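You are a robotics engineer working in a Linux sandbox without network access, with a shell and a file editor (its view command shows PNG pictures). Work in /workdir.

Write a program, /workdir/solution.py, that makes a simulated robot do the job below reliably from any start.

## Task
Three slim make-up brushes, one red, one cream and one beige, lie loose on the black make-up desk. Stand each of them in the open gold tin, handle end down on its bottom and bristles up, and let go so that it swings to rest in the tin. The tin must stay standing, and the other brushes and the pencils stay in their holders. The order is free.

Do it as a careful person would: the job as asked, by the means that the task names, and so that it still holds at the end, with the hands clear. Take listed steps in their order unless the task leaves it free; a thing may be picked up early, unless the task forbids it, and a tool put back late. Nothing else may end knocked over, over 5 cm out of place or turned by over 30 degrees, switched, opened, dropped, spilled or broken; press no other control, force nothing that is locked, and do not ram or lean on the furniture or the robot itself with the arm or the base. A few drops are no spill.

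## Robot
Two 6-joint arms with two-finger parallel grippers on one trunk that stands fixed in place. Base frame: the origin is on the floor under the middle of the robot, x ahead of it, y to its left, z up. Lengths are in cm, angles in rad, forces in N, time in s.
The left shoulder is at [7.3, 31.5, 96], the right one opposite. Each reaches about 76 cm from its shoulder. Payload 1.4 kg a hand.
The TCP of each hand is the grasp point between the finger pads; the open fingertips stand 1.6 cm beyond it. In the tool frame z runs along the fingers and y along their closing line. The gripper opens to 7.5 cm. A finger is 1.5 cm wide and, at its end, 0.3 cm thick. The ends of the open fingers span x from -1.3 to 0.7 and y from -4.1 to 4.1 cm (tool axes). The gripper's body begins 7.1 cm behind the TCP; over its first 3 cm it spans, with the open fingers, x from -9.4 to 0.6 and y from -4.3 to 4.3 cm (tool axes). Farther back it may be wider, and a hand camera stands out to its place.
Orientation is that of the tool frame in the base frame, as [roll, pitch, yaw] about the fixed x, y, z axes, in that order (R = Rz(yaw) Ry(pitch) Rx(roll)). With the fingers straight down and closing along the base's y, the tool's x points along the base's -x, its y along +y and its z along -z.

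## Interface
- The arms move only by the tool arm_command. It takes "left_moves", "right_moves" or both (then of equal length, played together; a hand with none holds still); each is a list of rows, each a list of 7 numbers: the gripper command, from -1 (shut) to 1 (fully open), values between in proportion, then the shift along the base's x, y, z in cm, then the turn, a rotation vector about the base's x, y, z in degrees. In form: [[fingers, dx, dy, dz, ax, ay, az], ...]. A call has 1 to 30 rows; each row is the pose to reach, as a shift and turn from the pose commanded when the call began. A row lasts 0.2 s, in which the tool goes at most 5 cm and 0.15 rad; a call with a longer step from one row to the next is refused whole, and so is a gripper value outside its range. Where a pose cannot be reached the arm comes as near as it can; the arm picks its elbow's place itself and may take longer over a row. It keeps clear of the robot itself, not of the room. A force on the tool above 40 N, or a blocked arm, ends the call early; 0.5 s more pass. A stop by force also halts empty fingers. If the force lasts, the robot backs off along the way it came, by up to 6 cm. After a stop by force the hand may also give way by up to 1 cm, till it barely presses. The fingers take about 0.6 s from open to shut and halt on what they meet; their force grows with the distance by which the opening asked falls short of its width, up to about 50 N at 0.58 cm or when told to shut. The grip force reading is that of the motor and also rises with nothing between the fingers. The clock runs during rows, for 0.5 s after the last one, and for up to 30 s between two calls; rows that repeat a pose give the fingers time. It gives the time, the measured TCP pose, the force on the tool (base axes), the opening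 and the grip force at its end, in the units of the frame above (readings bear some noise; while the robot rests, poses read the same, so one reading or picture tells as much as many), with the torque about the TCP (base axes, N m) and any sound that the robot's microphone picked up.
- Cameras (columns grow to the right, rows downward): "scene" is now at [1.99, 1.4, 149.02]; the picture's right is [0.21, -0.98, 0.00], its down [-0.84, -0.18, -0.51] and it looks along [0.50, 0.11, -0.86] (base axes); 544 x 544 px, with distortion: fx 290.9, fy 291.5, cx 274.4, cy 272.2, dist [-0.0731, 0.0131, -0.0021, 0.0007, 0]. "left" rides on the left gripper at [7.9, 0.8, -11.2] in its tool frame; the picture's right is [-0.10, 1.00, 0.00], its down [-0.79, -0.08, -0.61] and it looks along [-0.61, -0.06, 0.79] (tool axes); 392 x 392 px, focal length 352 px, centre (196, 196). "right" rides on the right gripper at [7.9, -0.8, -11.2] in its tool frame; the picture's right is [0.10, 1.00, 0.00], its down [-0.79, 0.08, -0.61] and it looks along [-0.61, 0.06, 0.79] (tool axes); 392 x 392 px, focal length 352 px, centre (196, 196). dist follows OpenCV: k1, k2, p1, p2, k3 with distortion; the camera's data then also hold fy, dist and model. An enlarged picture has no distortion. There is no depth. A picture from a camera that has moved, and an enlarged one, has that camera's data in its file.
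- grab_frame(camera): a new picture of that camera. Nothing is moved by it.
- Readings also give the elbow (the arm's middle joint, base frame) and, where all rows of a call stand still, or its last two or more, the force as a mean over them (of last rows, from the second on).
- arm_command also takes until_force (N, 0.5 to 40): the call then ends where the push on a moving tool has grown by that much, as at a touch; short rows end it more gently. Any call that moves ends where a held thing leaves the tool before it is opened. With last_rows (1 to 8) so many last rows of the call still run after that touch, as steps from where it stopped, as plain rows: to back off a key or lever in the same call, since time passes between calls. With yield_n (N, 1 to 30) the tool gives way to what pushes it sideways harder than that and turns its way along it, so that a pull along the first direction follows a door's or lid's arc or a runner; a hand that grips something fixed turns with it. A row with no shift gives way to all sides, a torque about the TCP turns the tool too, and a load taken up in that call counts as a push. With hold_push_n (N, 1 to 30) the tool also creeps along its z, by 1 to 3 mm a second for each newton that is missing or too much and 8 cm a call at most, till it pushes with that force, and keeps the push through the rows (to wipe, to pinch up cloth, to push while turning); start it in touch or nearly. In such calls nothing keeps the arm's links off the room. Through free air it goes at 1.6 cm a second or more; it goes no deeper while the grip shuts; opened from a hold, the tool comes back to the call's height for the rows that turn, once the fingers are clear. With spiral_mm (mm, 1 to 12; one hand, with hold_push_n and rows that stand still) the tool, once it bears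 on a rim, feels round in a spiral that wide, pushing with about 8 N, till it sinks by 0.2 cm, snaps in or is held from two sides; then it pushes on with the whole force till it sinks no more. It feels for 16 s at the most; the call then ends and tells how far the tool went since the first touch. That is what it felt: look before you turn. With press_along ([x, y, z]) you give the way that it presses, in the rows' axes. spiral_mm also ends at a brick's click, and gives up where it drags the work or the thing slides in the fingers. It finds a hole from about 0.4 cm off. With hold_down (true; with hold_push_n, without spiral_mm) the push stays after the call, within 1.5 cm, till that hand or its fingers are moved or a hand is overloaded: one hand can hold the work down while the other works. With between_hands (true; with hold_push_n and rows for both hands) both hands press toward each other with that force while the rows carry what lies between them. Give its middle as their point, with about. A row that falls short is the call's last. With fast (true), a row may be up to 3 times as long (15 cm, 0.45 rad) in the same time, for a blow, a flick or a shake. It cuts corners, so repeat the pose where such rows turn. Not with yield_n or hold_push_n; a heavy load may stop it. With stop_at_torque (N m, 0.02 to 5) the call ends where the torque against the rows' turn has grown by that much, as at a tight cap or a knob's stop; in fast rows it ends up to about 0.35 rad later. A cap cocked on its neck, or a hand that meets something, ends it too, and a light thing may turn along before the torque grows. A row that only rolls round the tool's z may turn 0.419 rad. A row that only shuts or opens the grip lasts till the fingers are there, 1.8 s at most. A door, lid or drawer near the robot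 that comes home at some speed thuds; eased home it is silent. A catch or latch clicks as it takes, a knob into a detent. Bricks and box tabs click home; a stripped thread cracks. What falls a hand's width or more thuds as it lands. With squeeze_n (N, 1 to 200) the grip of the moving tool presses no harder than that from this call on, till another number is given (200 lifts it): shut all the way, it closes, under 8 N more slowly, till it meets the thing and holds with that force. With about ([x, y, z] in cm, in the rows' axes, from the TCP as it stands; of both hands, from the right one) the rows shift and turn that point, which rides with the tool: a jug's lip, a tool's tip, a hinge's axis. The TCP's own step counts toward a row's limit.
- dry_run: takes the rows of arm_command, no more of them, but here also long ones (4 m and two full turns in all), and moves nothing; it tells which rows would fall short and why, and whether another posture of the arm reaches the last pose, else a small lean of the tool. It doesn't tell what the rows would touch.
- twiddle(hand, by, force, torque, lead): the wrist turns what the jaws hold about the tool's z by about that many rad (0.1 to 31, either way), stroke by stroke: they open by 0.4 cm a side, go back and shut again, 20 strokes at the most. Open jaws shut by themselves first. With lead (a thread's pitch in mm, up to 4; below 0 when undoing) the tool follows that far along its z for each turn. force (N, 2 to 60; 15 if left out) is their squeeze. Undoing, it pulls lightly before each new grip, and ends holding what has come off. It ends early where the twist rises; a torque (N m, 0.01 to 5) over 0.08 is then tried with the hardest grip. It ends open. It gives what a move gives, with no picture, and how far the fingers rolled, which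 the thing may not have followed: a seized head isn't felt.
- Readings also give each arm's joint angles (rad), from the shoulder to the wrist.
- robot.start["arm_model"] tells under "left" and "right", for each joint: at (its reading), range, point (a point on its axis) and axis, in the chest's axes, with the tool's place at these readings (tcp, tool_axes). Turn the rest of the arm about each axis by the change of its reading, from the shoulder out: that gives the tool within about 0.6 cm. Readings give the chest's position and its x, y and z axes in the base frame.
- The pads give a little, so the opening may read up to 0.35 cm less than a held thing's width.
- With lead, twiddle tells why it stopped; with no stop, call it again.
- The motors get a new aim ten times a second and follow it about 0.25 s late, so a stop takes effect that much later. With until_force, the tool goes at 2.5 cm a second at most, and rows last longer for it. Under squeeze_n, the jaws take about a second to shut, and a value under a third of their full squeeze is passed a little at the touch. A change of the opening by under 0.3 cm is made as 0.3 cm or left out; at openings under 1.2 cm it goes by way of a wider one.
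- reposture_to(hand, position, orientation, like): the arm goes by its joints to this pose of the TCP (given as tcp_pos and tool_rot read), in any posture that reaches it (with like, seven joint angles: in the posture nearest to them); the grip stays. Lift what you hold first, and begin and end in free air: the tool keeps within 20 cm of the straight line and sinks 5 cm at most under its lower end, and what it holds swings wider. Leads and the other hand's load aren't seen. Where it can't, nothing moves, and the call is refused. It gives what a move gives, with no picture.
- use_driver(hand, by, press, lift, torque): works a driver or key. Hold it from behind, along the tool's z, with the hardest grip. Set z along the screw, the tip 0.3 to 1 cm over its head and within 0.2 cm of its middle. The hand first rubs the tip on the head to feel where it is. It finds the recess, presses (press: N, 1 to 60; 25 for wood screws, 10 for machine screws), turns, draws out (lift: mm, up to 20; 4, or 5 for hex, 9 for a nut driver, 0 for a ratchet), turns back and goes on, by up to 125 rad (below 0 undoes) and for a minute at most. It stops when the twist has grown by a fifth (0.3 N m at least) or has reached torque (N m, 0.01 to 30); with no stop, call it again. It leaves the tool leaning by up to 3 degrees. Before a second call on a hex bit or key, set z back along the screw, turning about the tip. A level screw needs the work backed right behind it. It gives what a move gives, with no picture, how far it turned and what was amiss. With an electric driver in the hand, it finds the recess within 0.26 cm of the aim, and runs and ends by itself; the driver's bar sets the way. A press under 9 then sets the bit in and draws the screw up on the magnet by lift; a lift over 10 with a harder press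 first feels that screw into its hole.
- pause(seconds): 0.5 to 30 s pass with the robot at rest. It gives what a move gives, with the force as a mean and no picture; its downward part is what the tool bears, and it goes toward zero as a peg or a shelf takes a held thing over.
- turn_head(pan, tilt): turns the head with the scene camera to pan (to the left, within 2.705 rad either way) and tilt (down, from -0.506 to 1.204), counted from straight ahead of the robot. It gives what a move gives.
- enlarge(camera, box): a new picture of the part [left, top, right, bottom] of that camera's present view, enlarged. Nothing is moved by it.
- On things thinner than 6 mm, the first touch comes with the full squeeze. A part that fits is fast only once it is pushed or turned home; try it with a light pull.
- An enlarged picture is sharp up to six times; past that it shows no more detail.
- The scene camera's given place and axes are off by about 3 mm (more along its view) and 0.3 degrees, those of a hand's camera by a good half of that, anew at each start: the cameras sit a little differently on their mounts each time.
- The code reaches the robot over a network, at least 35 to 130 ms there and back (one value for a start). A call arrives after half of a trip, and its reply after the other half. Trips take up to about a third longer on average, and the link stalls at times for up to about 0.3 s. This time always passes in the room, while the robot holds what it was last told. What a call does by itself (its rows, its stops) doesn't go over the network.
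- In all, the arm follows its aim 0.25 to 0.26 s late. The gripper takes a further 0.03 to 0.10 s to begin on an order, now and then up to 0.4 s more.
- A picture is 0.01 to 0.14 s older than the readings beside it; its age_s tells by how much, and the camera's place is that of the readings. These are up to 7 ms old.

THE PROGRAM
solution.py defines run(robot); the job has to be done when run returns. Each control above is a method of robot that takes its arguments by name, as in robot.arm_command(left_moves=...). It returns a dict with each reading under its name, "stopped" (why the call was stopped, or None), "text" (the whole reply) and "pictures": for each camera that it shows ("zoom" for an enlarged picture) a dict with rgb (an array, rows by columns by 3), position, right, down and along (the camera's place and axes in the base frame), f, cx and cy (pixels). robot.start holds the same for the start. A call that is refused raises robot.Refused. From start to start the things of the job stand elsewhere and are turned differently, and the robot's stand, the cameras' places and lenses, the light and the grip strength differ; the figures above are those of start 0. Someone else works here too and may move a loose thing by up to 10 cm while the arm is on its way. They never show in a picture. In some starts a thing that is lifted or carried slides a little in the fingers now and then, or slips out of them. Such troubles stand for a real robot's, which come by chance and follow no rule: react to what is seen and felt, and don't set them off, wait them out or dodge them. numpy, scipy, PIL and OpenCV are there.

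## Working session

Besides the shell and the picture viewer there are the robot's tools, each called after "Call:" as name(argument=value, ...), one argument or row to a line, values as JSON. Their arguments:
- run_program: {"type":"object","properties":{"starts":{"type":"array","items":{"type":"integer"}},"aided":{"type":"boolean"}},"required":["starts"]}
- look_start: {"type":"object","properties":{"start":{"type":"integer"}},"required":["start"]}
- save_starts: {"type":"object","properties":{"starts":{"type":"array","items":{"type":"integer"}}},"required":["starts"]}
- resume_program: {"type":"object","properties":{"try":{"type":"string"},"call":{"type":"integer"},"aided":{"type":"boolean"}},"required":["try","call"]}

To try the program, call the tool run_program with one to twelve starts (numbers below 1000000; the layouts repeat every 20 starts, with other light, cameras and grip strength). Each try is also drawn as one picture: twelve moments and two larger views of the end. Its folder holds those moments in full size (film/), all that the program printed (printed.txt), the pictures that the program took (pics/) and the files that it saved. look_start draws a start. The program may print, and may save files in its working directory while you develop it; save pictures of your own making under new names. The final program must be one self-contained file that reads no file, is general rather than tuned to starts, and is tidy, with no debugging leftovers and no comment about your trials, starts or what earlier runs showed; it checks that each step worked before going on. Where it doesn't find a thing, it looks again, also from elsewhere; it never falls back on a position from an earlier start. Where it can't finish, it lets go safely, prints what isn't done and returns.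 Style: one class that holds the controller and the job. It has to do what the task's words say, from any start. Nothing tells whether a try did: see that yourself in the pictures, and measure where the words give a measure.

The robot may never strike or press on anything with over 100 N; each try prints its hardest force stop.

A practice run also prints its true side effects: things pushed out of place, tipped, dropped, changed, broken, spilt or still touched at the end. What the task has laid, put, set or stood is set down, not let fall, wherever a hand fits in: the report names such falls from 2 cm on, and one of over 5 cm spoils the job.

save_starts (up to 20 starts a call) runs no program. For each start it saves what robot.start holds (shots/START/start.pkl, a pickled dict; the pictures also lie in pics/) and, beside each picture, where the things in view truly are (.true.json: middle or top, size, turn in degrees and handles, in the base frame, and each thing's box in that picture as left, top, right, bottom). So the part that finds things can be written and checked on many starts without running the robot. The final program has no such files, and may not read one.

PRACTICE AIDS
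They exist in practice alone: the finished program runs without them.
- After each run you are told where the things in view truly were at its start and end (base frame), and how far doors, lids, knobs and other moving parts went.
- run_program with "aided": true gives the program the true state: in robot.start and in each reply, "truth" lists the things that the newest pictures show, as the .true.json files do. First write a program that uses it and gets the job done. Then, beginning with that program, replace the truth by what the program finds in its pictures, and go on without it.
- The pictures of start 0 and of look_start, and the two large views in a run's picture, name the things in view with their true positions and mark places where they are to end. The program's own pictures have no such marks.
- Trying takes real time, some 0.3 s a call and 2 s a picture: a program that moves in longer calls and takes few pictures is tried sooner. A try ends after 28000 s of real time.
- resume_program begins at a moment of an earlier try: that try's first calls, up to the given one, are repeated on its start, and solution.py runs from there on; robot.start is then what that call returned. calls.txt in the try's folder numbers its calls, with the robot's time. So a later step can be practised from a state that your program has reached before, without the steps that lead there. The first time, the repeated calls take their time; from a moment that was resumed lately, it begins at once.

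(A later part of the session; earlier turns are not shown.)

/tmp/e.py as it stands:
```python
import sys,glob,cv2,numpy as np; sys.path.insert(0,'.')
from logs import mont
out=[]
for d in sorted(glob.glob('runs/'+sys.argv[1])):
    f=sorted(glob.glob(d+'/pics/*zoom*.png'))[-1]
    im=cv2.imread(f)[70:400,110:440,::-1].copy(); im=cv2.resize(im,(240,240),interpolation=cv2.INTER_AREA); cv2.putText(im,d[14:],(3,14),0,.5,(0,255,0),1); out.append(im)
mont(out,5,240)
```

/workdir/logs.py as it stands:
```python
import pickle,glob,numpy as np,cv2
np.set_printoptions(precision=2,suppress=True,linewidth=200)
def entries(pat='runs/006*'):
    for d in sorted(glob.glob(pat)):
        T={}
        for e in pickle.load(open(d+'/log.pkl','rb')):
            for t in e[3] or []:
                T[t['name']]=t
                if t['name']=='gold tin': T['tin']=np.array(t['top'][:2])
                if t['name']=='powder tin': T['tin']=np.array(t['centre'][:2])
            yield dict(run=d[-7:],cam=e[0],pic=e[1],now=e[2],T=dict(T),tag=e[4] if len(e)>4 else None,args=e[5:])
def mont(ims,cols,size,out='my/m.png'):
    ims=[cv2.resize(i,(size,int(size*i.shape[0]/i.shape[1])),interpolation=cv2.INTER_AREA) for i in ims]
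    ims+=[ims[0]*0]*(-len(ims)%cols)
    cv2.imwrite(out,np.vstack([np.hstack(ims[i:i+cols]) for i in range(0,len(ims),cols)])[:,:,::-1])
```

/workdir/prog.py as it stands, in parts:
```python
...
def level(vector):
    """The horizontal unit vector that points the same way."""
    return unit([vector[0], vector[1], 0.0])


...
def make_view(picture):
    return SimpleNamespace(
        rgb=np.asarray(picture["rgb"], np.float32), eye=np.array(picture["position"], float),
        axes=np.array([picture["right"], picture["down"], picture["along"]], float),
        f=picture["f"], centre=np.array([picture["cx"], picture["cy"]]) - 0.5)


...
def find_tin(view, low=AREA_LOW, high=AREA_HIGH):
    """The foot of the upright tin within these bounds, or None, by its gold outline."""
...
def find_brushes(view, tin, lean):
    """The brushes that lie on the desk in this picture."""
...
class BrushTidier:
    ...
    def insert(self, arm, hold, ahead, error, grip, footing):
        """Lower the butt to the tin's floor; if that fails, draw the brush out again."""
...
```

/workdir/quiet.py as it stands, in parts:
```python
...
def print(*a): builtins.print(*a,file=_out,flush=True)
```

View /workdir/my/m.png

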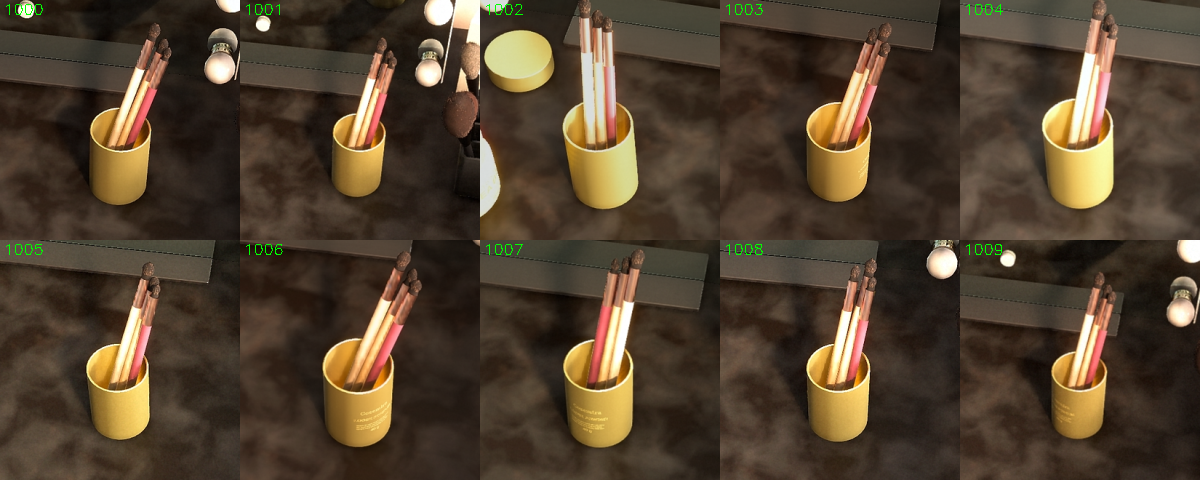

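```bash
cd /workdir && cat > /tmp/mv.py <<'E'
import sys,glob,cv2,json,numpy as np; sys.path.insert(0,'.')
from prog import *
for d in sorted(glob.glob('runs/'+sys.argv[1])):
    if 'Setback' not in open(d+'/printed.txt').read(): continue
    print(d[14:],end=': '); k=0
    for f in sorted(glob.glob(d+'/pics/*.png')):
        if 'zoom' not in f: k+=1; continue
        p=json.load(open(f[:-3]+'json'))
        if p['f']>800: continue
        p['rgb']=cv2.imread(f)[:,:,::-1]; v=make_view(p); t=find_tin(v)
        print('<%d>'%k,' '.join('%.0f,%.0f'%tuple(b.butt[:2]) for b in find_brushes(v,t,level(t-[7,31,0]))),end=' '); k=0
    print()
E
python /tmp/mv.py '015*'
```

```text
1002: <4> 39,17 46,8 46,29 <6> 46,29 46,8 <2> 46,8 49,36 <6> 46,8 <3> 52,13 <6>  
1003: <4> 46,29 47,8 39,17 <2> 46,29 47,8 <3> 51,28 44,14 47,8 <6> 44,14 47,8 <3> 46,18 47,8 <6> 47,8 <3> 46,19 <6>  
1007: <4> 46,33 40,22 47,12 <6> 46,33 47,12 <2> 51,40 47,12 <3> 51,40 47,19 <6> 51,40 <3> 50,35 <6>  
1008: <4> 46,33 39,22 47,12 <2> 46,33 47,12 <6> 47,12 44,26 <6> 47,12 <3> 48,20 <6>  
```

Call:
run_program(
  starts=[1010,1011,1012,1013,1014,1015,1016,1017,1018,1019],
)

```text
start 1010: the program ran to its end; ended at 205 s after 188 calls; force stops 0; side effects: none; picture: runs/016_start1010/film.png
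truly, at the start (base frame, cm): blending brush middle [46.1, 24.2, 74.5], turned 0.0 degrees; gold tin top [56.3, 29.0, 74.4], turned -151.0 degrees; brow brush middle [47.0, 4.0, 74.5], turned 0.0 degrees; eyeshadow brush middle [39.6, 13.4, 74.5], turned 0.0 degrees; foundation cap middle [39.9, -14.1, 83.0], turned 8.0 degrees; body balm jar lid middle [51.3, 45.4, 80.5], turned 0.0 degrees; foundation bottle middle [39.9, -14.1, 78.3], turned 8.0 degrees; powder tin middle [56.3, 29.0, 78.1], turned -151.0 degrees; perfume cap middle [36.2, -19.2, 78.6], turned 20.0 degrees; body balm jar middle [51.3, 45.4, 77.6], turned 0.0 degrees; perfume bottle middle [36.2, -19.2, 75.9], turned 20.0 degrees; contour brush middle [50.6, 58.5, 82.2], turned 2.0 degrees; face mist bottle middle [40.4, -25.6, 79.9], turned -8.0 degrees; kabuki brush middle [46.2, -21.7, 77.5], turned 0.0 degrees; brush holder middle [45.9, 60.6, 78.2], turned 8.0 degrees; lash glue box middle [51.8, -15.5, 75.0], turned 5.0 degrees
truly, at the end (base frame, cm): blending brush middle [58.3, 30.5, 82.6], turned 97.0 degrees; gold tin top [56.5, 29.1, 74.4], turned -152.0 degrees; brow brush middle [58.5, 28.6, 81.8], turned 100.0 degrees; eyeshadow brush middle [58.4, 29.6, 81.9], turned 115.0 degrees; face mist pump middle [40.4, -25.6, 87.3], slid to -0.0 (shut 0.0, open 0.5); string light button middle [1.1, 47.2, 109.2], slid to -0.0 (shut 0.0, open 0.3); perfume cap middle [36.2, -19.2, 78.6], turned 20.0 degrees; face mist bottle middle [40.4, -25.6, 79.9], turned -8.0 degrees; foundation cap middle [39.9, -14.1, 83.0], turned 8.0 degrees; blush brush middle [44.3, 63.2, 82.7], turned -1.0 degrees; perfume bottle middle [36.2, -19.2, 75.9], turned 20.0 degrees; powder compact lid middle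 [39.1, -34.2, 75.4], turned to -0.0 degrees (shut 0.0, open 125.0); powder compact middle [39.1, -34.2, 74.5], turned 10.0 degrees; foundation bottle middle [39.9, -14.1, 78.3], turned 8.0 degrees; contour brush middle [50.6, 58.5, 82.2], turned 2.0 degrees; kabuki brush middle [46.2, -21.7, 77.5], turned 0.0 degrees
truly, parts that move: string light button slides from 0 (shut) to 3 (open) mm: -0 at the start, -0 to -0 on the way, -0 at the end; powder compact lid turns from 0 (shut) to 125 (open) degrees: -0 at the start, -0 to -0 on the way, -0 at the end; bulb mirror button slides from 0 (shut) to 3 (open) mm: -0 at the start, -0 to -0 on the way, -0 at the end; face mist pump slides from 0 (shut) to 5 (open) mm: -0 at the start, -0 to -0 on the way, -0 at the end
All three brushes stand in the tin.

start 1011: the program ran to its end; ended at 249 s after 214 calls; force stops 0; side effects: none; picture: runs/016_start1011/film.png
truly, at the start (base frame, cm): blending brush middle [46.1, 24.2, 74.5], turned 0.0 degrees; gold tin top [56.9, 33.9, 74.4], turned -172.0 degrees; brow brush middle [47.0, 4.0, 74.5], turned 0.0 degrees; eyeshadow brush middle [39.6, 13.4, 74.5], turned 0.0 degrees; foundation cap middle [39.9, -14.1, 83.0], turned 8.0 degrees; foundation bottle middle [39.9, -14.1, 78.3], turned 8.0 degrees; perfume cap middle [36.2, -19.2, 78.6], turned 20.0 degrees; body balm jar lid middle [51.3, 45.4, 80.5], turned 0.0 degrees; perfume bottle middle [36.2, -19.2, 75.9], turned 20.0 degrees; body balm jar middle [51.3, 45.4, 77.6], turned 0.0 degrees; powder tin middle [56.9, 33.9, 78.1], turned -172.0 degrees; face mist bottle middle [40.4, -25.6, 79.9], turned -8.0 degrees; blush brush middle [44.3, 63.2, 82.7], turned -1.0 degrees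; kabuki brush middle [46.2, -21.7, 77.5], turned 0.0 degrees; brush holder middle [45.9, 60.6, 78.2], turned 8.0 degrees; lash glue box middle [51.8, -15.5, 75.0], turned 5.0 degrees
truly, at the end (base frame, cm): blending brush middle [59.4, 35.8, 82.5], turned 135.0 degrees; gold tin top [57.6, 34.2, 74.4], turned -172.0 degrees; brow brush middle [59.5, 33.8, 81.8], turned -165.0 degrees; eyeshadow brush middle [59.5, 34.8, 81.9], turned 151.0 degrees; face mist pump middle [40.4, -25.6, 87.3], slid to -0.0 (shut 0.0, open 0.5); perfume cap middle [36.2, -19.2, 78.6], turned 20.0 degrees; face mist bottle middle [40.4, -25.6, 79.9], turned -8.0 degrees; foundation cap middle [39.9, -14.1, 83.0], turned 8.0 degrees; blush brush middle [44.3, 63.2, 82.7], turned -1.0 degrees; perfume bottle middle [36.2, -19.2, 75.9], turned 20.0 degrees; powder compact lid middle [39.1, -34.2, 75.4], turned to -0.0 degrees (shut 0.0, open 125.0); powder compact middle [39.1, -34.2, 74.5], turned 10.0 degrees; foundation bottle middle [39.9, -14.1, 78.3], turned 8.0 degrees; kabuki brush middle [46.2, -21.7, 77.5], turned 0.0 degrees; lipstick cap middle [48.8, -26.1, 79.4], turned 0.0 degrees; mascara wand middle [52.2, -26.0, 81.9], turned 0.0 degrees
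truly, parts that move: eyeshadow palette lid turns from 0 (shut) to 125 (open) degrees: -0 at the start, -0 to -0 on the way, -0 at the end; powder compact lid turns from 0 (shut) to 125 (open) degrees: -0 at the start, -0 to -0 on the way, -0 at the end; bulb mirror button slides from 0 (shut) to 3 (open) mm: -0 at the start, -0 to -0 on the way, -0 at the end; far tower top drawer slides from 0 (shut) to 270 (open) mm: 0 at the start, 0 to 0 on the way, 0 at the end; near tower top drawer slides from 0 (shut) to 270 (open) mm: 0 at the start, 0 to 0 on the way, 0 at the end; face mist pump slides from 0 (shut) to 5 (open) mm: -0 at the start, -0 to -0 on the way, -0 at the end
Setback: the brush is not under the hand.
All three brushes stand in the tin.

start 1012: the program ran to its end; ended at 228 s after 202 calls; force stops 0; side effects: none; picture: runs/016_start1012/film.png
truly, at the start (base frame, cm): blending brush middle [46.1, 24.2, 74.5], turned 0.0 degrees; gold tin top [56.0, 15.4, 74.4], turned 46.0 degrees; brow brush middle [47.0, 4.0, 74.5], turned 0.0 degrees; eyeshadow brush middle [39.6, 13.4, 74.5], turned 0.0 degrees; foundation cap middle [39.9, -14.1, 83.0], turned 8.0 degrees; foundation bottle middle [39.9, -14.1, 78.3], turned 8.0 degrees; perfume cap middle [36.2, -19.2, 78.6], turned 20.0 degrees; face mist pump middle [40.4, -25.6, 87.3], slid to -0.0 (shut 0.0, open 0.5); perfume bottle middle [36.2, -19.2, 75.9], turned 20.0 degrees; face mist bottle middle [40.4, -25.6, 79.9], turned -8.0 degrees; kabuki brush middle [46.2, -21.7, 77.5], turned 0.0 degrees; lash glue box middle [51.8, -15.5, 75.0], turned 5.0 degrees; lipstick cap middle [48.8, -26.1, 79.4], turned 0.0 degrees; body balm jar lid middle [51.3, 45.4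, 80.5], turned 0.0 degrees; string light button middle [1.1, 47.2, 109.2], slid to -0.0 (shut 0.0, open 0.3); powder tin middle [56.0, 15.4, 78.1], turned 46.0 degrees
truly, at the end (base frame, cm): blending brush middle [58.5, 15.1, 82.4], turned 70.0 degrees; gold tin top [56.3, 15.3, 74.4], turned 45.0 degrees; brow brush middle [57.3, 13.5, 81.9], turned 175.0 degrees; eyeshadow brush middle [58.0, 14.3, 81.9], turned 79.0 degrees; face mist pump middle [40.4, -25.6, 87.3], slid to -0.0 (shut 0.0, open 0.5); string light button middle [1.1, 47.2, 109.2], slid to -0.0 (shut 0.0, open 0.3); perfume cap middle [36.2, -19.2, 78.6], turned 20.0 degrees; face mist bottle middle [40.4, -25.6, 79.9], turned -8.0 degrees; foundation cap middle [39.9, -14.1, 83.0], turned 8.0 degrees; blush brush middle [44.3, 63.2, 82.7], turned -1.0 degrees; perfume bottle middle [36.2, -19.2, 75.9], turned 20.0 degrees; powder compact lid middle [39.1, -34.2, 75.4], turned to -0.0 degrees (shut 0.0, open 125.0); powder compact middle [39.1, -34.2, 74.5], turned 10.0 degrees; foundation bottle middle [39.9, -14.1, 78.3], turned 8.0 degrees; contour brush middle [50.6, 58.5, 82.2], turned 2.0 degrees; kabuki brush middle [46.2, -21.7, 77.5], turned 0.0 degrees
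truly, parts that move: face mist pump slides from 0 (shut) to 5 (open) mm: -0 at the start, -0 to -0 on the way, -0 at the end; string light button slides from 0 (shut) to 3 (open) mm: -0 at the start, -0 to -0 on the way, -0 at the end; powder compact lid turns from 0 (shut) to 125 (open) degrees: -0 at the start, -0 to -0 on the way, -0 at the end; bulb mirror button slides from 0 (shut) to 3 (open) mm: -0 at the start, -0 to -0 on the way, -0 at the end
All three brushes stand in the tin.

start 1013: the program ran to its end; ended at 215 s after 192 calls; force stops 0; side effects: none; picture: runs/016_start1013/film.png
truly, at the start (base frame, cm): blending brush middle [46.1, 24.2, 74.5], turned 0.0 degrees; gold tin top [62.1, 11.6, 74.4], turned 156.0 degrees; brow brush middle [47.0, 4.0, 74.5], turned 0.0 degrees; eyeshadow brush middle [39.6, 13.4, 74.5], turned 0.0 degrees; foundation cap middle [39.9, -14.1, 83.0], turned 8.0 degrees; perfume cap middle [36.2, -19.2, 78.6], turned 20.0 degrees; foundation bottle middle [39.9, -14.1, 78.3], turned 8.0 degrees; face mist pump middle [40.4, -25.6, 87.3], slid to -0.0 (shut 0.0, open 0.5); perfume bottle middle [36.2, -19.2, 75.9], turned 20.0 degrees; face mist bottle middle [40.4, -25.6, 79.9], turned -8.0 degrees; kabuki brush middle [46.2, -21.7, 77.5], turned 0.0 degrees; body balm jar lid middle [51.3, 45.4, 80.5], turned 0.0 degrees; mascara wand middle [52.2, -26.0, 81.9], turned 0.0 degrees; lipstick cap middle [48.8, -26.1, 79.4], turned 0.0 degrees; lash glue box middle [51.8, -15.5, 75.0], turned 5.0 degrees; powder brush middle [61.0, -0.7, 82.7], turned 2.0 degrees
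truly, at the end (base frame, cm): blending brush middle [64.7, 11.9, 82.6], turned 93.0 degrees; gold tin top [62.3, 11.6, 74.4], turned 156.0 degrees; brow brush middle [63.7, 10.2, 81.8], turned 138.0 degrees; eyeshadow brush middle [64.2, 11.0, 81.9], turned 106.0 degrees; face mist pump middle [40.4, -25.6, 87.3], slid to -0.0 (shut 0.0, open 0.5); perfume cap middle [36.2, -19.2, 78.6], turned 20.0 degrees; face mist bottle middle [40.4, -25.6, 79.9], turned -8.0 degrees; foundation cap middle [39.9, -14.1, 83.0], turned 8.0 degrees; blush brush middle [44.3, 63.2, 82.7], turned -1.0 degrees; perfume bottle middle [36.2, -19.2, 75.9], turned 20.0 degrees; powder compact lid middle [39.1, -34.2, 75.4], turned to -0.0 degrees (shut 0.0, open 125.0); powder compact middle [39.1, -34.2, 74.5], turned 10.0 degrees; foundation bottle middle [39.9, -14.1, 78.3], turned 8.0 degrees; contour brush middle [50.6, 58.5, 82.2], turned 2.0 degrees; kabuki brush middle [46.2, -21.7, 77.5], turned 0.0 degrees; lipstick cap middle [48.8, -26.1, 79.4], turned 0.0 degrees
truly, parts that move: face mist pump slides from 0 (shut) to 5 (open) mm: -0 at the start, -0 to -0 on the way, -0 at the end; powder compact lid turns from 0 (shut) to 125 (open) degrees: -0 at the start, -0 to -0 on the way, -0 at the end; bulb mirror button slides from 0 (shut) to 3 (open) mm: -0 at the start, -0 to -0 on the way, -0 at the end
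All three brushes stand in the tin.

start 1014: the program ran to its end; ended at 263 s after 250 calls; force stops 0; side effects: none; picture: runs/016_start1014/film.png
truly, at the start (base frame, cm): blending brush middle [51.1, 24.2, 74.5], turned 0.0 degrees; gold tin top [58.9, 32.5, 74.4], turned 70.0 degrees; brow brush middle [52.0, 4.0, 74.5], turned 0.0 degrees; eyeshadow brush middle [44.6, 13.4, 74.5], turned 0.0 degrees; foundation cap middle [44.9, -14.1, 83.0], turned 8.0 degrees; foundation bottle middle [44.9, -14.1, 78.3], turned 8.0 degrees; perfume cap middle [41.2, -19.2, 78.6], turned 20.0 degrees; perfume bottle middle [41.2, -19.2, 75.9], turned 20.0 degrees; string light button middle [6.1, 47.2, 109.2], slid to -0.0 (shut 0.0, open 0.3); face mist bottle middle [45.4, -25.6, 79.9], turned -8.0 degrees; kabuki brush middle [51.2, -21.7, 77.5], turned 0.0 degrees; powder brush middle [66.0, -0.7, 82.7], turned 2.0 degrees; powder tin middle [58.9, 32.5, 78.1], turned 70.0 degrees; blotting paper pack middle [48.4, -30.4, 74.2], turned 28.0 degrees; powder compact lid middle [44.1, -34.2, 75.4], turned to -0.0 degrees (shut 0.0, open 125.0); powder compact middle [44.1, -34.2, 74.5], turned 10.0 degrees
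truly, at the end (base frame, cm): blending brush middle [61.8, 32.4, 82.5], turned 87.0 degrees; gold tin top [59.4, 32.5, 74.4], turned 70.0 degrees; brow brush middle [60.5, 30.9, 81.8], turned 151.0 degrees; eyeshadow brush middle [61.2, 31.7, 81.9], turned 77.0 degrees; string light button middle [6.1, 47.2, 109.2], slid to -0.0 (shut 0.0, open 0.3); face mist pump middle [45.4, -25.6, 87.3], slid to -0.0 (shut 0.0, open 0.5); perfume cap middle [41.2, -19.2, 78.6], turned 20.0 degrees; face mist bottle middle [45.4, -25.6, 79.9], turned -8.0 degrees; foundation cap middle [44.9, -14.1, 83.0], turned 8.0 degrees; perfume bottle middle [41.2, -19.2, 75.9], turned 20.0 degrees; blush brush middle [49.3, 63.2, 82.7], turned -1.0 degrees; powder compact lid middle [44.1, -34.2, 75.4], turned to -0.0 degrees (shut 0.0, open 125.0); powder compact middle [44.1, -34.2, 74.5], turned 10.0 degrees; foundation bottle middle [44.9, -14.1, 78.3], turned 8.0 degrees; blotting paper pack middle [48.4, -30.4, 74.2], turned 28.0 degrees; kabuki brush middle [51.2, -21.7, 77.5], turned 0.0 degrees
truly, parts that move: string light button slides from 0 (shut) to 3 (open) mm: -0 at the start, -0 to -0 on the way, -0 at the end; powder compact lid turns from 0 (shut) to 125 (open) degrees: -0 at the start, -0 to -0 on the way, -0 at the end; eyeshadow palette lid turns from 0 (shut) to 125 (open) degrees: -0 at the start, -0 to -0 on the way, -0 at the end; face mist pump slides from 0 (shut) to 5 (open) mm: -0 at the start, -0 to -0 on the way, -0 at the end; bulb mirror button slides from 0 (shut) to 3 (open) mm: -0 at the start, -0 to -0 on the way, -0 at the end; far tower top drawer slides from 0 (shut) to 270 (open) mm: 0 at the start, 0 to 0 on the way, 0 at the end; near tower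 top drawer slides from 0 (shut) to 270 (open) mm: 0 at the start, 0 to 0 on the way, 0 at the end
Setback: the brush does not lie where it was seen.
Setback: the brush does not lie where it was seen.
Setback: the brush does not lie where it was seen.
Setback: the brush is not under the hand.
All three brushes stand in the tin.

start 1015: the program ran to its end; ended at 224 s after 219 calls; force stops 0; side effects: none; picture: runs/016_start1015/film.png
truly, at the start (base frame, cm): blending brush middle [51.1, 24.2, 74.5], turned 0.0 degrees; gold tin top [64.9, 9.4, 74.4], turned 39.0 degrees; brow brush middle [52.0, 4.0, 74.5], turned 0.0 degrees; eyeshadow brush middle [44.6, 13.4, 74.5], turned 0.0 degrees; foundation cap middle [44.9, -14.1, 83.0], turned 8.0 degrees; perfume cap middle [41.2, -19.2, 78.6], turned 20.0 degrees; foundation bottle middle [44.9, -14.1, 78.3], turned 8.0 degrees; face mist pump middle [45.4, -25.6, 87.3], slid to -0.0 (shut 0.0, open 0.5); perfume bottle middle [41.2, -19.2, 75.9], turned 20.0 degrees; face mist bottle middle [45.4, -25.6, 79.9], turned -8.0 degrees; string light button middle [6.1, 47.2, 109.2], slid to -0.0 (shut 0.0, open 0.3); kabuki brush middle [51.2, -21.7, 77.5], turned 0.0 degrees; body balm jar lid middle [56.3, 45.4, 80.5], turned 0.0 degrees; body balm jar middle [56.3, 45.4, 77.6], turned 0.0 degrees; lipstick cap middle [53.8, -26.1, 79.4], turned 0.0 degrees; lash glue box middle [56.8, -15.5, 75.0], turned 5.0 degrees
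truly, at the end (base frame, cm): blending brush middle [67.6, 9.0, 82.6], turned 52.0 degrees; gold tin top [65.3, 9.2, 74.4], turned 38.0 degrees; brow brush middle [66.0, 8.4, 82.1], turned 12.0 degrees; eyeshadow brush middle [67.2, 7.9, 82.4], turned 39.0 degrees; string light button middle [6.1, 47.2, 109.2], slid to -0.0 (shut 0.0, open 0.3); face mist pump middle [45.4, -25.6, 87.3], slid to -0.0 (shut 0.0, open 0.5); perfume cap middle [41.2, -19.2, 78.6], turned 20.0 degrees; face mist bottle middle [45.4, -25.6, 79.9], turned -8.0 degrees; foundation cap middle [44.9, -14.1, 83.0], turned 8.0 degrees; perfume bottle middle [41.2, -19.2, 75.9], turned 20.0 degrees; powder compact lid middle [44.1, -34.2, 75.4], turned to -0.0 degrees (shut 0.0, open 125.0); powder compact middle [44.1, -34.2, 74.5], turned 10.0 degrees; foundation bottle middle [44.9, -14.1, 78.3], turned 8.0 degrees; kabuki brush middle [51.2, -21.7, 77.5], turned 0.0 degrees; blotting paper pack middle [48.4, -30.4, 74.2], turned 28.0 degrees; lipstick cap middle [53.8, -26.1, 79.4], turned 0.0 degrees
truly, parts that move: face mist pump slides from 0 (shut) to 5 (open) mm: -0 at the start, -0 to -0 on the way, -0 at the end; string light button slides from 0 (shut) to 3 (open) mm: -0 at the start, -0 to -0 on the way, -0 at the end; eyeshadow palette lid turns from 0 (shut) to 125 (open) degrees: -0 at the start, -0 to -0 on the way, -0 at the end; powder compact lid turns from 0 (shut) to 125 (open) degrees: -0 at the start, -0 to -0 on the way, -0 at the end; bulb mirror button slides from 0 (shut) to 3 (open) mm: -0 at the start, -0 to -0 on the way, -0 at the end; far tower top drawer slides from 0 (shut) to 270 (open) mm: 0 at the start, 0 to 0 on the way, 0 at the end
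All three brushes stand in the tin.

start 1016: the program ran to its end; ended at 266 s after 248 calls; force stops 0; side effects: none; picture: runs/016_start1016/film.png
truly, at the start (base frame, cm): blending brush middle [46.1, 19.2, 74.5], turned 0.0 degrees; gold tin top [61.0, 18.9, 74.4], turned -82.0 degrees; brow brush middle [47.0, -1.0, 74.5], turned 0.0 degrees; eyeshadow brush middle [39.6, 8.4, 74.5], turned 0.0 degrees; foundation cap middle [39.9, -19.1, 83.0], turned 8.0 degrees; foundation bottle middle [39.9, -19.1, 78.3], turned 8.0 degrees; perfume cap middle [36.2, -24.2, 78.6], turned 20.0 degrees; perfume bottle middle [36.2, -24.2, 75.9], turned 20.0 degrees; body balm jar lid middle [51.3, 40.4, 80.5], turned 0.0 degrees; face mist bottle middle [40.4, -30.6, 79.9], turned -8.0 degrees; body balm jar middle [51.3, 40.4, 77.6], turned 0.0 degrees; powder brush middle [61.0, -5.7, 82.7], turned 2.0 degrees; kabuki brush middle [46.2, -26.7, 77.5], turned 0.0 degrees; powder tin middle [61.0, 18.9, 78.1], turned -82.0 degrees; lash glue box middle [51.8, -20.5, 75.0], turned 5.0 degrees; string light button middle [1.1, 42.2, 109.2], slid to -0.0 (shut 0.0, open 0.3)
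truly, at the end (base frame, cm): blending brush middle [63.4, 18.9, 82.3], turned 94.0 degrees; gold tin top [61.2, 18.9, 74.4], turned -82.0 degrees; brow brush middle [62.9, 18.0, 81.8], turned 86.0 degrees; eyeshadow brush middle [63.1, 19.9, 82.0], turned 128.0 degrees; face mist pump middle [40.4, -30.6, 87.3], slid to -0.0 (shut 0.0, open 0.5); foundation cap middle [39.9, -19.1, 83.0], turned 8.0 degrees; perfume cap middle [36.2, -24.2, 78.6], turned 20.0 degrees; blush brush middle [44.3, 58.2, 82.7], turned -1.0 degrees; string light button middle [1.1, 42.2, 109.2], slid to -0.0 (shut 0.0, open 0.3); face mist bottle middle [40.4, -30.6, 79.9], turned -8.0 degrees; perfume bottle middle [36.2, -24.2, 75.9], turned 20.0 degrees; foundation bottle middle [39.9, -19.1, 78.3], turned 8.0 degrees; eyeshadow palette lid middle [33.1, 66.3, 75.4], turned to -0.0 degrees (shut 0.0, open 125.0); contour brush middle [50.6, 53.5, 82.2], turned 2.0 degrees; fan brush middle [50.1, 59.2, 83.4], turned -2.0 degrees; powder compact lid middle [39.1, -39.2, 75.4], turned to -0.0 degrees (shut 0.0, open 125.0)
truly, parts that move: string light button slides from 0 (shut) to 3 (open) mm: -0 at the start, -0 to -0 on the way, -0 at the end; eyeshadow palette lid turns from 0 (shut) to 125 (open) degrees: -0 at the start, -0 to -0 on the way, -0 at the end; powder compact lid turns from 0 (shut) to 125 (open) degrees: -0 at the start, -0 to -0 on the way, -0 at the end; far tower top drawer slides from 0 (shut) to 270 (open) mm: 0 at the start, 0 to 0 on the way, 0 at the end; bulb mirror button slides from 0 (shut) to 3 (open) mm: -0 at the start, -0 to -0 on the way, -0 at the end; near tower top drawer slides from 0 (shut) to 270 (open) mm: 0 at the start, 0 to 0 on the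 way, 0 at the end; face mist pump slides from 0 (shut) to 5 (open) mm: -0 at the start, -0 to -0 on the way, -0 at the end
Setback: the brush does not lie where it was seen.
All three brushes stand in the tin.

start 1017: the program ran to its end; ended at 290 s after 260 calls; force stops 0; side effects: none; picture: runs/016_start1017/film.png
truly, at the start (base frame, cm): blending brush middle [46.1, 19.2, 74.5], turned 0.0 degrees; brow brush middle [47.0, -1.0, 74.5], turned 0.0 degrees; eyeshadow brush middle [39.6, 8.4, 74.5], turned 0.0 degrees; foundation cap middle [39.9, -19.1, 83.0], turned 8.0 degrees; foundation bottle middle [39.9, -19.1, 78.3], turned 8.0 degrees; perfume cap middle [36.2, -24.2, 78.6], turned 20.0 degrees; face mist pump middle [40.4, -30.6, 87.3], slid to -0.0 (shut 0.0, open 0.5); body balm jar lid middle [51.3, 40.4, 80.5], turned 0.0 degrees; perfume bottle middle [36.2, -24.2, 75.9], turned 20.0 degrees; powder tin middle [53.3, 8.1, 78.1], turned -89.0 degrees; body balm jar middle [51.3, 40.4, 77.6], turned 0.0 degrees; face mist bottle middle [40.4, -30.6, 79.9], turned -8.0 degrees; kabuki brush middle [46.2, -26.7, 77.5], turned 0.0 degrees; powder brush middle [61.0, -5.7, 82.7], turned 2.0 degrees; lash glue box middle [51.8, -20.5, 75.0], turned 5.0 degrees; lipstick cap middle [48.8, -31.1, 79.4], turned 0.0 degrees
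truly, at the end (base frame, cm): blending brush middle [55.9, 8.3, 82.5], turned 123.0 degrees; brow brush middle [55.1, 6.5, 81.9], turned 159.0 degrees; eyeshadow brush middle [55.6, 7.4, 81.9], turned 179.0 degrees; face mist pump middle [40.4, -30.6, 87.3], slid to -0.0 (shut 0.0, open 0.5); foundation cap middle [39.9, -19.1, 83.0], turned 8.0 degrees; perfume cap middle [36.2, -24.2, 78.6], turned 20.0 degrees; string light button middle [1.1, 42.2, 109.2], slid to -0.0 (shut 0.0, open 0.3); blush brush middle [44.3, 58.2, 82.7], turned -1.0 degrees; face mist bottle middle [40.4, -30.6, 79.9], turned -8.0 degrees; perfume bottle middle [36.2, -24.2, 75.9], turned 20.0 degrees; foundation bottle middle [39.9, -19.1, 78.3], turned 8.0 degrees; powder compact lid middle [39.1, -39.2, 75.4], turned to -0.0 degrees (shut 0.0, open 125.0); kabuki brush middle [46.2, -26.7, 77.5], turned 0.0 degrees; contour brush middle [50.6, 53.5, 82.2], turned 2.0 degrees; fan brush middle [50.1, 59.2, 83.4], turned -2.0 degrees; powder compact middle [39.1, -39.2, 74.5], turned 10.0 degrees
truly, parts that move: face mist pump slides from 0 (shut) to 5 (open) mm: -0 at the start, -0 to -0 on the way, -0 at the end; string light button slides from 0 (shut) to 3 (open) mm: -0 at the start, -0 to -0 on the way, -0 at the end; eyeshadow palette lid turns from 0 (shut) to 125 (open) degrees: -0 at the start, -0 to -0 on the way, -0 at the end; powder compact lid turns from 0 (shut) to 125 (open) degrees: -0 at the start, -0 to -0 on the way, -0 at the end; bulb mirror button slides from 0 (shut) to 3 (open) mm: -0 at the start, -0 to -0 on the way, -0 at the end; far tower top drawer slides from 0 (shut) to 270 (open) mm: 0 at the start, 0 to 0 on the way, 0 at the end
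Setback: the brush is not under the hand.
All three brushes stand in the tin.

start 1018: the program ran to its end; ended at 200 s after 193 calls; force stops 0; side effects: none; picture: runs/016_start1018/film.png
truly, at the start (base frame, cm): blending brush middle [46.1, 24.2, 74.5], turned 0.0 degrees; gold tin top [55.1, 24.5, 74.4], turned -47.0 degrees; brow brush middle [47.0, 4.0, 74.5], turned 0.0 degrees; eyeshadow brush middle [39.6, 13.4, 74.5], turned 0.0 degrees; foundation cap middle [39.9, -14.1, 83.0], turned 8.0 degrees; foundation bottle middle [39.9, -14.1, 78.3], turned 8.0 degrees; perfume cap middle [36.2, -19.2, 78.6], turned 20.0 degrees; face mist pump middle [40.4, -25.6, 87.3], slid to -0.0 (shut 0.0, open 0.5); perfume bottle middle [36.2, -19.2, 75.9], turned 20.0 degrees; face mist bottle middle [40.4, -25.6, 79.9], turned -8.0 degrees; kabuki brush middle [46.2, -21.7, 77.5], turned 0.0 degrees; powder brush middle [61.0, -0.7, 82.7], turned 2.0 degrees; powder tin middle [55.1, 24.5, 78.1], turned -47.0 degrees; lash glue box middle [51.8, -15.5, 75.0], turned 5.0 degrees; body balm jar middle [51.3, 45.4, 77.6], turned 0.0 degrees; lipstick cap middle [48.8, -26.1, 79.4], turned 0.0 degrees
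truly, at the end (base frame, cm): blending brush middle [57.7, 25.1, 82.5], turned 86.0 degrees; brow brush middle [57.1, 23.2, 81.9], turned 127.0 degrees; eyeshadow brush middle [57.5, 24.1, 81.9], turned 79.0 degrees; face mist pump middle [40.4, -25.6, 87.3], slid to -0.0 (shut 0.0, open 0.5); perfume cap middle [36.2, -19.2, 78.6], turned 20.0 degrees; face mist bottle middle [40.4, -25.6, 79.9], turned -8.0 degrees; foundation cap middle [39.9, -14.1, 83.0], turned 8.0 degrees; blush brush middle [44.3, 63.2, 82.7], turned -1.0 degrees; perfume bottle middle [36.2, -19.2, 75.9], turned 20.0 degrees; powder compact lid middle [39.1, -34.2, 75.4], turned to -0.0 degrees (shut 0.0, open 125.0); powder compact middle [39.1, -34.2, 74.5], turned 10.0 degrees; foundation bottle middle [39.9, -14.1, 78.3], turned 8.0 degrees; kabuki brush middle [46.2, -21.7, 77.5], turned 0.0 degrees; lipstick cap middle [48.8, -26.1, 79.4], turned 0.0 degrees; mascara wand middle [52.2, -26.0, 81.9], turned 0.0 degrees; contour brush middle [50.6, 58.5, 82.2], turned 2.0 degrees
truly, parts that move: face mist pump slides from 0 (shut) to 5 (open) mm: -0 at the start, -0 to -0 on the way, -0 at the end; eyeshadow palette lid turns from 0 (shut) to 125 (open) degrees: -0 at the start, -0 to -0 on the way, -0 at the end; powder compact lid turns from 0 (shut) to 125 (open) degrees: -0 at the start, -0 to -0 on the way, -0 at the end; bulb mirror button slides from 0 (shut) to 3 (open) mm: -0 at the start, -0 to -0 on the way, -0 at the end
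All three brushes stand in the tin.

start 1019: the program ran to its end; ended at 209 s after 200 calls; force stops 0; side effects: none; picture: runs/016_start1019/film.png
truly, at the start (base frame, cm): blending brush middle [46.1, 24.2, 74.5], turned 0.0 degrees; gold tin top [56.2, 27.8, 74.4], turned -87.0 degrees; brow brush middle [47.0, 4.0, 74.5], turned 0.0 degrees; eyeshadow brush middle [39.6, 13.4, 74.5], turned 0.0 degrees; foundation cap middle [39.9, -14.1, 83.0], turned 8.0 degrees; foundation bottle middle [39.9, -14.1, 78.3], turned 8.0 degrees; perfume cap middle [36.2, -19.2, 78.6], turned 20.0 degrees; perfume bottle middle [36.2, -19.2, 75.9], turned 20.0 degrees; face mist pump middle [40.4, -25.6, 87.3], slid to -0.0 (shut 0.0, open 0.5); string light button middle [1.1, 47.2, 109.2], slid to -0.0 (shut 0.0, open 0.3); face mist bottle middle [40.4, -25.6, 79.9], turned -8.0 degrees; kabuki brush middle [46.2, -21.7, 77.5], turned 0.0 degrees; lash glue box middle [51.8, -15.5, 75.0], turned 5.0 degrees; lipstick cap middle [48.8, -26.1, 79.4], turned 0.0 degrees; powder tin middle [56.2, 27.8, 78.1], turned -87.0 degrees; body balm jar middle [51.3, 45.4, 77.6], turned 0.0 degrees
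truly, at the end (base frame, cm): blending brush middle [58.4, 29.6, 82.6], turned 117.0 degrees; gold tin top [56.7, 27.9, 74.4], turned -89.0 degrees; brow brush middle [58.6, 27.6, 81.8], turned 129.0 degrees; eyeshadow brush middle [58.6, 28.6, 81.9], turned 152.0 degrees; face mist pump middle [40.4, -25.6, 87.3], slid to -0.0 (shut 0.0, open 0.5); string light button middle [1.1, 47.2, 109.2], slid to -0.0 (shut 0.0, open 0.3); perfume cap middle [36.2, -19.2, 78.6], turned 20.0 degrees; face mist bottle middle [40.4, -25.6, 79.9], turned -8.0 degrees; foundation cap middle [39.9, -14.1, 83.0], turned 8.0 degrees; blush brush middle [44.3, 63.2, 82.7], turned -1.0 degrees; perfume bottle middle [36.2, -19.2, 75.9], turned 20.0 degrees; powder compact lid middle [39.1, -34.2, 75.4], turned to -0.0 degrees (shut 0.0, open 125.0); powder compact middle [39.1, -34.2, 74.5], turned 10.0 degrees; foundation bottle middle [39.9, -14.1, 78.3], turned 8.0 degrees; contour brush middle [50.6, 58.5, 82.2], turned 2.0 degrees; kabuki brush middle [46.2, -21.7, 77.5], turned 0.0 degrees
truly, parts that move: face mist pump slides from 0 (shut) to 5 (open) mm: -0 at the start, -0 to -0 on the way, -0 at the end; string light button slides from 0 (shut) to 3 (open) mm: -0 at the start, -0 to -0 on the way, -0 at the end; powder compact lid turns from 0 (shut) to 125 (open) degrees: -0 at the start, -0 to -0 on the way, -0 at the end; bulb mirror button slides from 0 (shut) to 3 (open) mm: -0 at the start, -0 to -0 on the way, -0 at the end; near tower top drawer slides from 0 (shut) to 270 (open) mm: 0 at the start, 0 to 0 on the way, 0 at the end
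Setback: the brush is not under the hand.
All three brushes stand in the tin.
```

```bash
cd /workdir && md5sum solution.py final_v1.py && ls runs | tail -25 && python /tmp/e.py '016*'; python /tmp/mv.py '016*'
```

```text
830a75e2e96cec3d4fff55658958b16d  solution.py
830a75e2e96cec3d4fff55658958b16d  final_v1.py
014_start79
014_start80
014_start81
014_start89
014_start93
015_start1000
015_start1001
015_start1002
015_start1003
015_start1004
015_start1005
015_start1006
015_start1007
015_start1008
015_start1009
016_start1010
016_start1011
016_start1012
016_start1013
016_start1014
016_start1015
016_start1016
016_start1017
016_start1018
016_start1019
1011: <4> 46,33 39,22 47,12 <6> 46,33 47,12 <6> 47,12 <2> 41,10 <3> 50,15 <6>  
1014: <4> 51,34 44,22 52,13 <2> 51,34 46,31 52,13 <3> 51,34 46,31 52,13 <3> 51,34 46,31 52,13 <1> 51,34 52,13 46,31 <6> 46,31 52,13 <7> 52,13 <3> 51,25 <6>  
1016: <4> 46,28 39,17 47,7 <2> 46,28 40,8 47,7 <7> 40,8 47,7 <3> 47,7 45,16 <6> 47,7 <3> 51,7 <6>  
1017: <4> 39,17 46,29 47,8 <2> 46,29 34,11 47,8 <3> 46,29 37,23 47,8 <6> 46,29 47,8 <3> 48,28 47,8 <6> 47,8 <3> 45,18 <6>  
1019: <4> 46,33 47,12 40,22 <2> 47,12 39,28 46,33 <6> 46,34 47,12 <6> 47,12 <3> 45,23 <6>  
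```

```bash
cd /workdir && for d in runs/016*; do echo "== $d"; cat $d/printed.txt; done
```

```text
== runs/016_start1010
All three brushes stand in the tin.
== runs/016_start1011
Setback: the brush is not under the hand.
All three brushes stand in the tin.
== runs/016_start1012
All three brushes stand in the tin.
== runs/016_start1013
All three brushes stand in the tin.
== runs/016_start1014
Setback: the brush does not lie where it was seen.
Setback: the brush does not lie where it was seen.
Setback: the brush does not lie where it was seen.
Setback: the brush is not under the hand.
All three brushes stand in the tin.
== runs/016_start1015
All three brushes stand in the tin.
== runs/016_start1016
Setback: the brush does not lie where it was seen.
All three brushes stand in the tin.
== runs/016_start1017
Setback: the brush is not under the hand.
All three brushes stand in the tin.
== runs/016_start1018
All three brushes stand in the tin.
== runs/016_start1019
Setback: the brush is not under the hand.
All three brushes stand in the tin.
```

View /workdir/my/m.png

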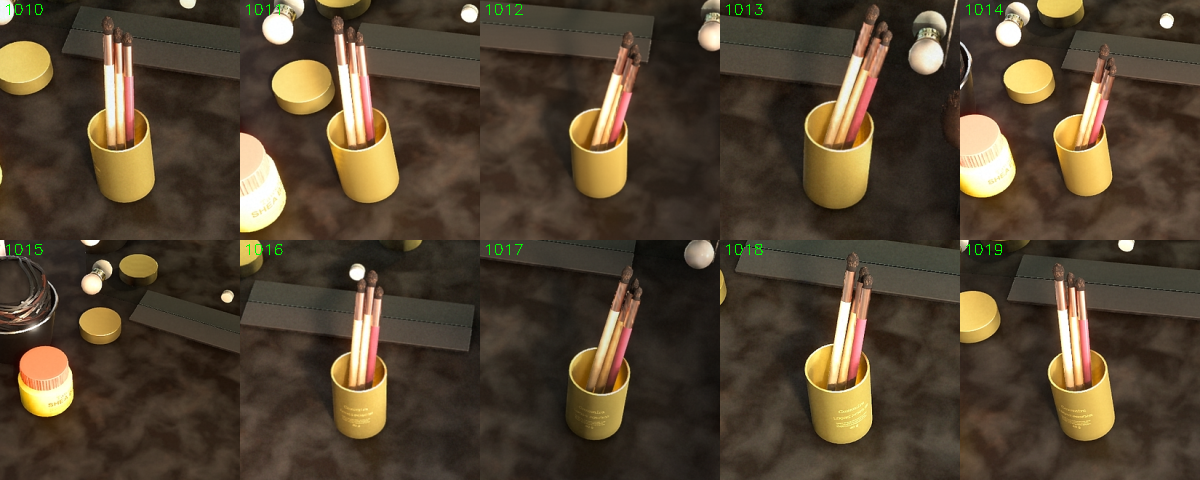

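```bash
cd /workdir && ls runs/016_start1014 runs/016_start1014/pics && cat runs/016_start1014/calls.txt | cut -c1-110 | head -70
```

```text
runs/016_start1014:
calls.txt
film
film.png
pics
printed.txt
solution.py

runs/016_start1014/pics:
000_left.json
000_left.png
000_right.json
000_right.png
000_scene.json
000_scene.png
002_scene.json
002_scene.png
005_zoom.json
005_zoom.png
006_zoom.json
006_zoom.png
009_left.json
009_left.png
011_left.json
011_left.png
016_zoom.json
016_zoom.png
017_zoom.json
017_zoom.png
019_left.json
019_left.png
022_left.json
022_left.png
030_left.json
030_left.png
035_zoom.json
035_zoom.png
036_zoom.json
036_zoom.png
038_left.json
038_left.png
041_left.json
041_left.png
049_left.json
049_left.png
054_zoom.json
054_zoom.png
055_zoom.json
055_zoom.png
057_left.json
057_left.png
061_zoom.json
061_zoom.png
062_zoom.json
062_zoom.png
065_left.json
065_left.png
067_left.json
067_left.png
075_left.json
075_left.png
089_zoom.json
089_zoom.png
090_left.json
090_left.png
094_left.json
094_left.png
095_zoom.json
095_zoom.png
103_left.json
103_left.png
104_zoom.json
104_zoom.png
118_zoom.json
118_zoom.png
123_zoom.json
123_zoom.png
124_zoom.json
124_zoom.png
126_left.json
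126_left.png
128_left.json
128_left.png
136_left.json
136_left.png
152_zoom.json
152_zoom.png
153_left.json
153_left.png
165_zoom.json
165_zoom.png
166_left.json
166_left.png
169_left.json
169_left.png
170_zoom.json
170_zoom.png
178_left.json
178_left.png
179_zoom.json
179_zoom.png
192_zoom.json
192_zoom.png
197_zoom.json
197_zoom.png
198_zoom.json
198_zoom.png
200_left.json
200_left.png
202_left.json
202_left.png
208_left.json
208_left.png
223_zoom.json
223_zoom.png
224_zoom.json
224_zoom.png
227_left.json
227_left.png
229_left.json
229_left.png
236_left.json
236_left.png
249_zoom.json
249_zoom.png
250_left.json
250_left.png
254_left.json
254_left.png
255_zoom.json
255_zoom.png
262_left.json
262_left.png
263_zoom.json
263_zoom.png
276_zoom.json
276_zoom.png
280_zoom.json
280_zoom.png
281_zoom.json
281_zoom.png
1 1.1 s turn_head
2 1.2 s grab_frame
3 3.2 s arm_command
4 5.8 s arm_command
5 5.8 s enlarge
6 6.0 s enlarge
7 11.1 s arm_command
8 11.1 s grab_frame
9 12.1 s arm_command
10 12.2 s grab_frame
11 13.0 s arm_command
12 14.6 s arm_command
13 18.9 s arm_command
14 19.0 s enlarge
15 19.2 s enlarge
16 23.8 s arm_command
17 23.9 s grab_frame
18 25.0 s arm_command
19 25.1 s grab_frame
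20 26.1 s arm_command
21 27.1 s arm_command
22 28.0 s arm_command
23 29.0 s arm_command
24 30.0 s arm_command
25 30.9 s arm_command
26 31.0 s grab_frame
27 31.8 s arm_command
28 33.4 s arm_command
29 37.5 s arm_command
30 37.6 s enlarge
31 37.8 s enlarge
32 42.3 s arm_command
33 42.4 s grab_frame
34 43.4 s arm_command
35 43.5 s grab_frame
36 44.5 s arm_command
37 45.4 s arm_command
38 46.5 s arm_command
39 47.4 s arm_command
40 48.4 s arm_command
41 49.4 s arm_command
42 49.4 s grab_frame
43 50.2 s arm_command
44 51.8 s arm_command
45 56.0 s arm_command
46 56.0 s enlarge
47 56.2 s enlarge
48 57.9 s arm_command
49 58.0 s grab_frame
50 58.8 s arm_command
51 59.6 s arm_command
52 60.5 s arm_command
53 60.6 s enlarge
54 60.8 s enlarge
55 65.4 s arm_command
56 65.5 s grab_frame
57 66.5 s arm_command
58 66.5 s grab_frame
59 67.6 s arm_command
60 68.5 s arm_command
61 69.5 s arm_command
62 70.5 s arm_command
63 71.6 s arm_command
64 72.6 s arm_command
65 72.6 s grab_frame
66 73.6 s arm_command
67 74.4 s arm_command
68 75.4 s arm_command
69 76.9 s arm_command
70 81.5 s arm_command
```

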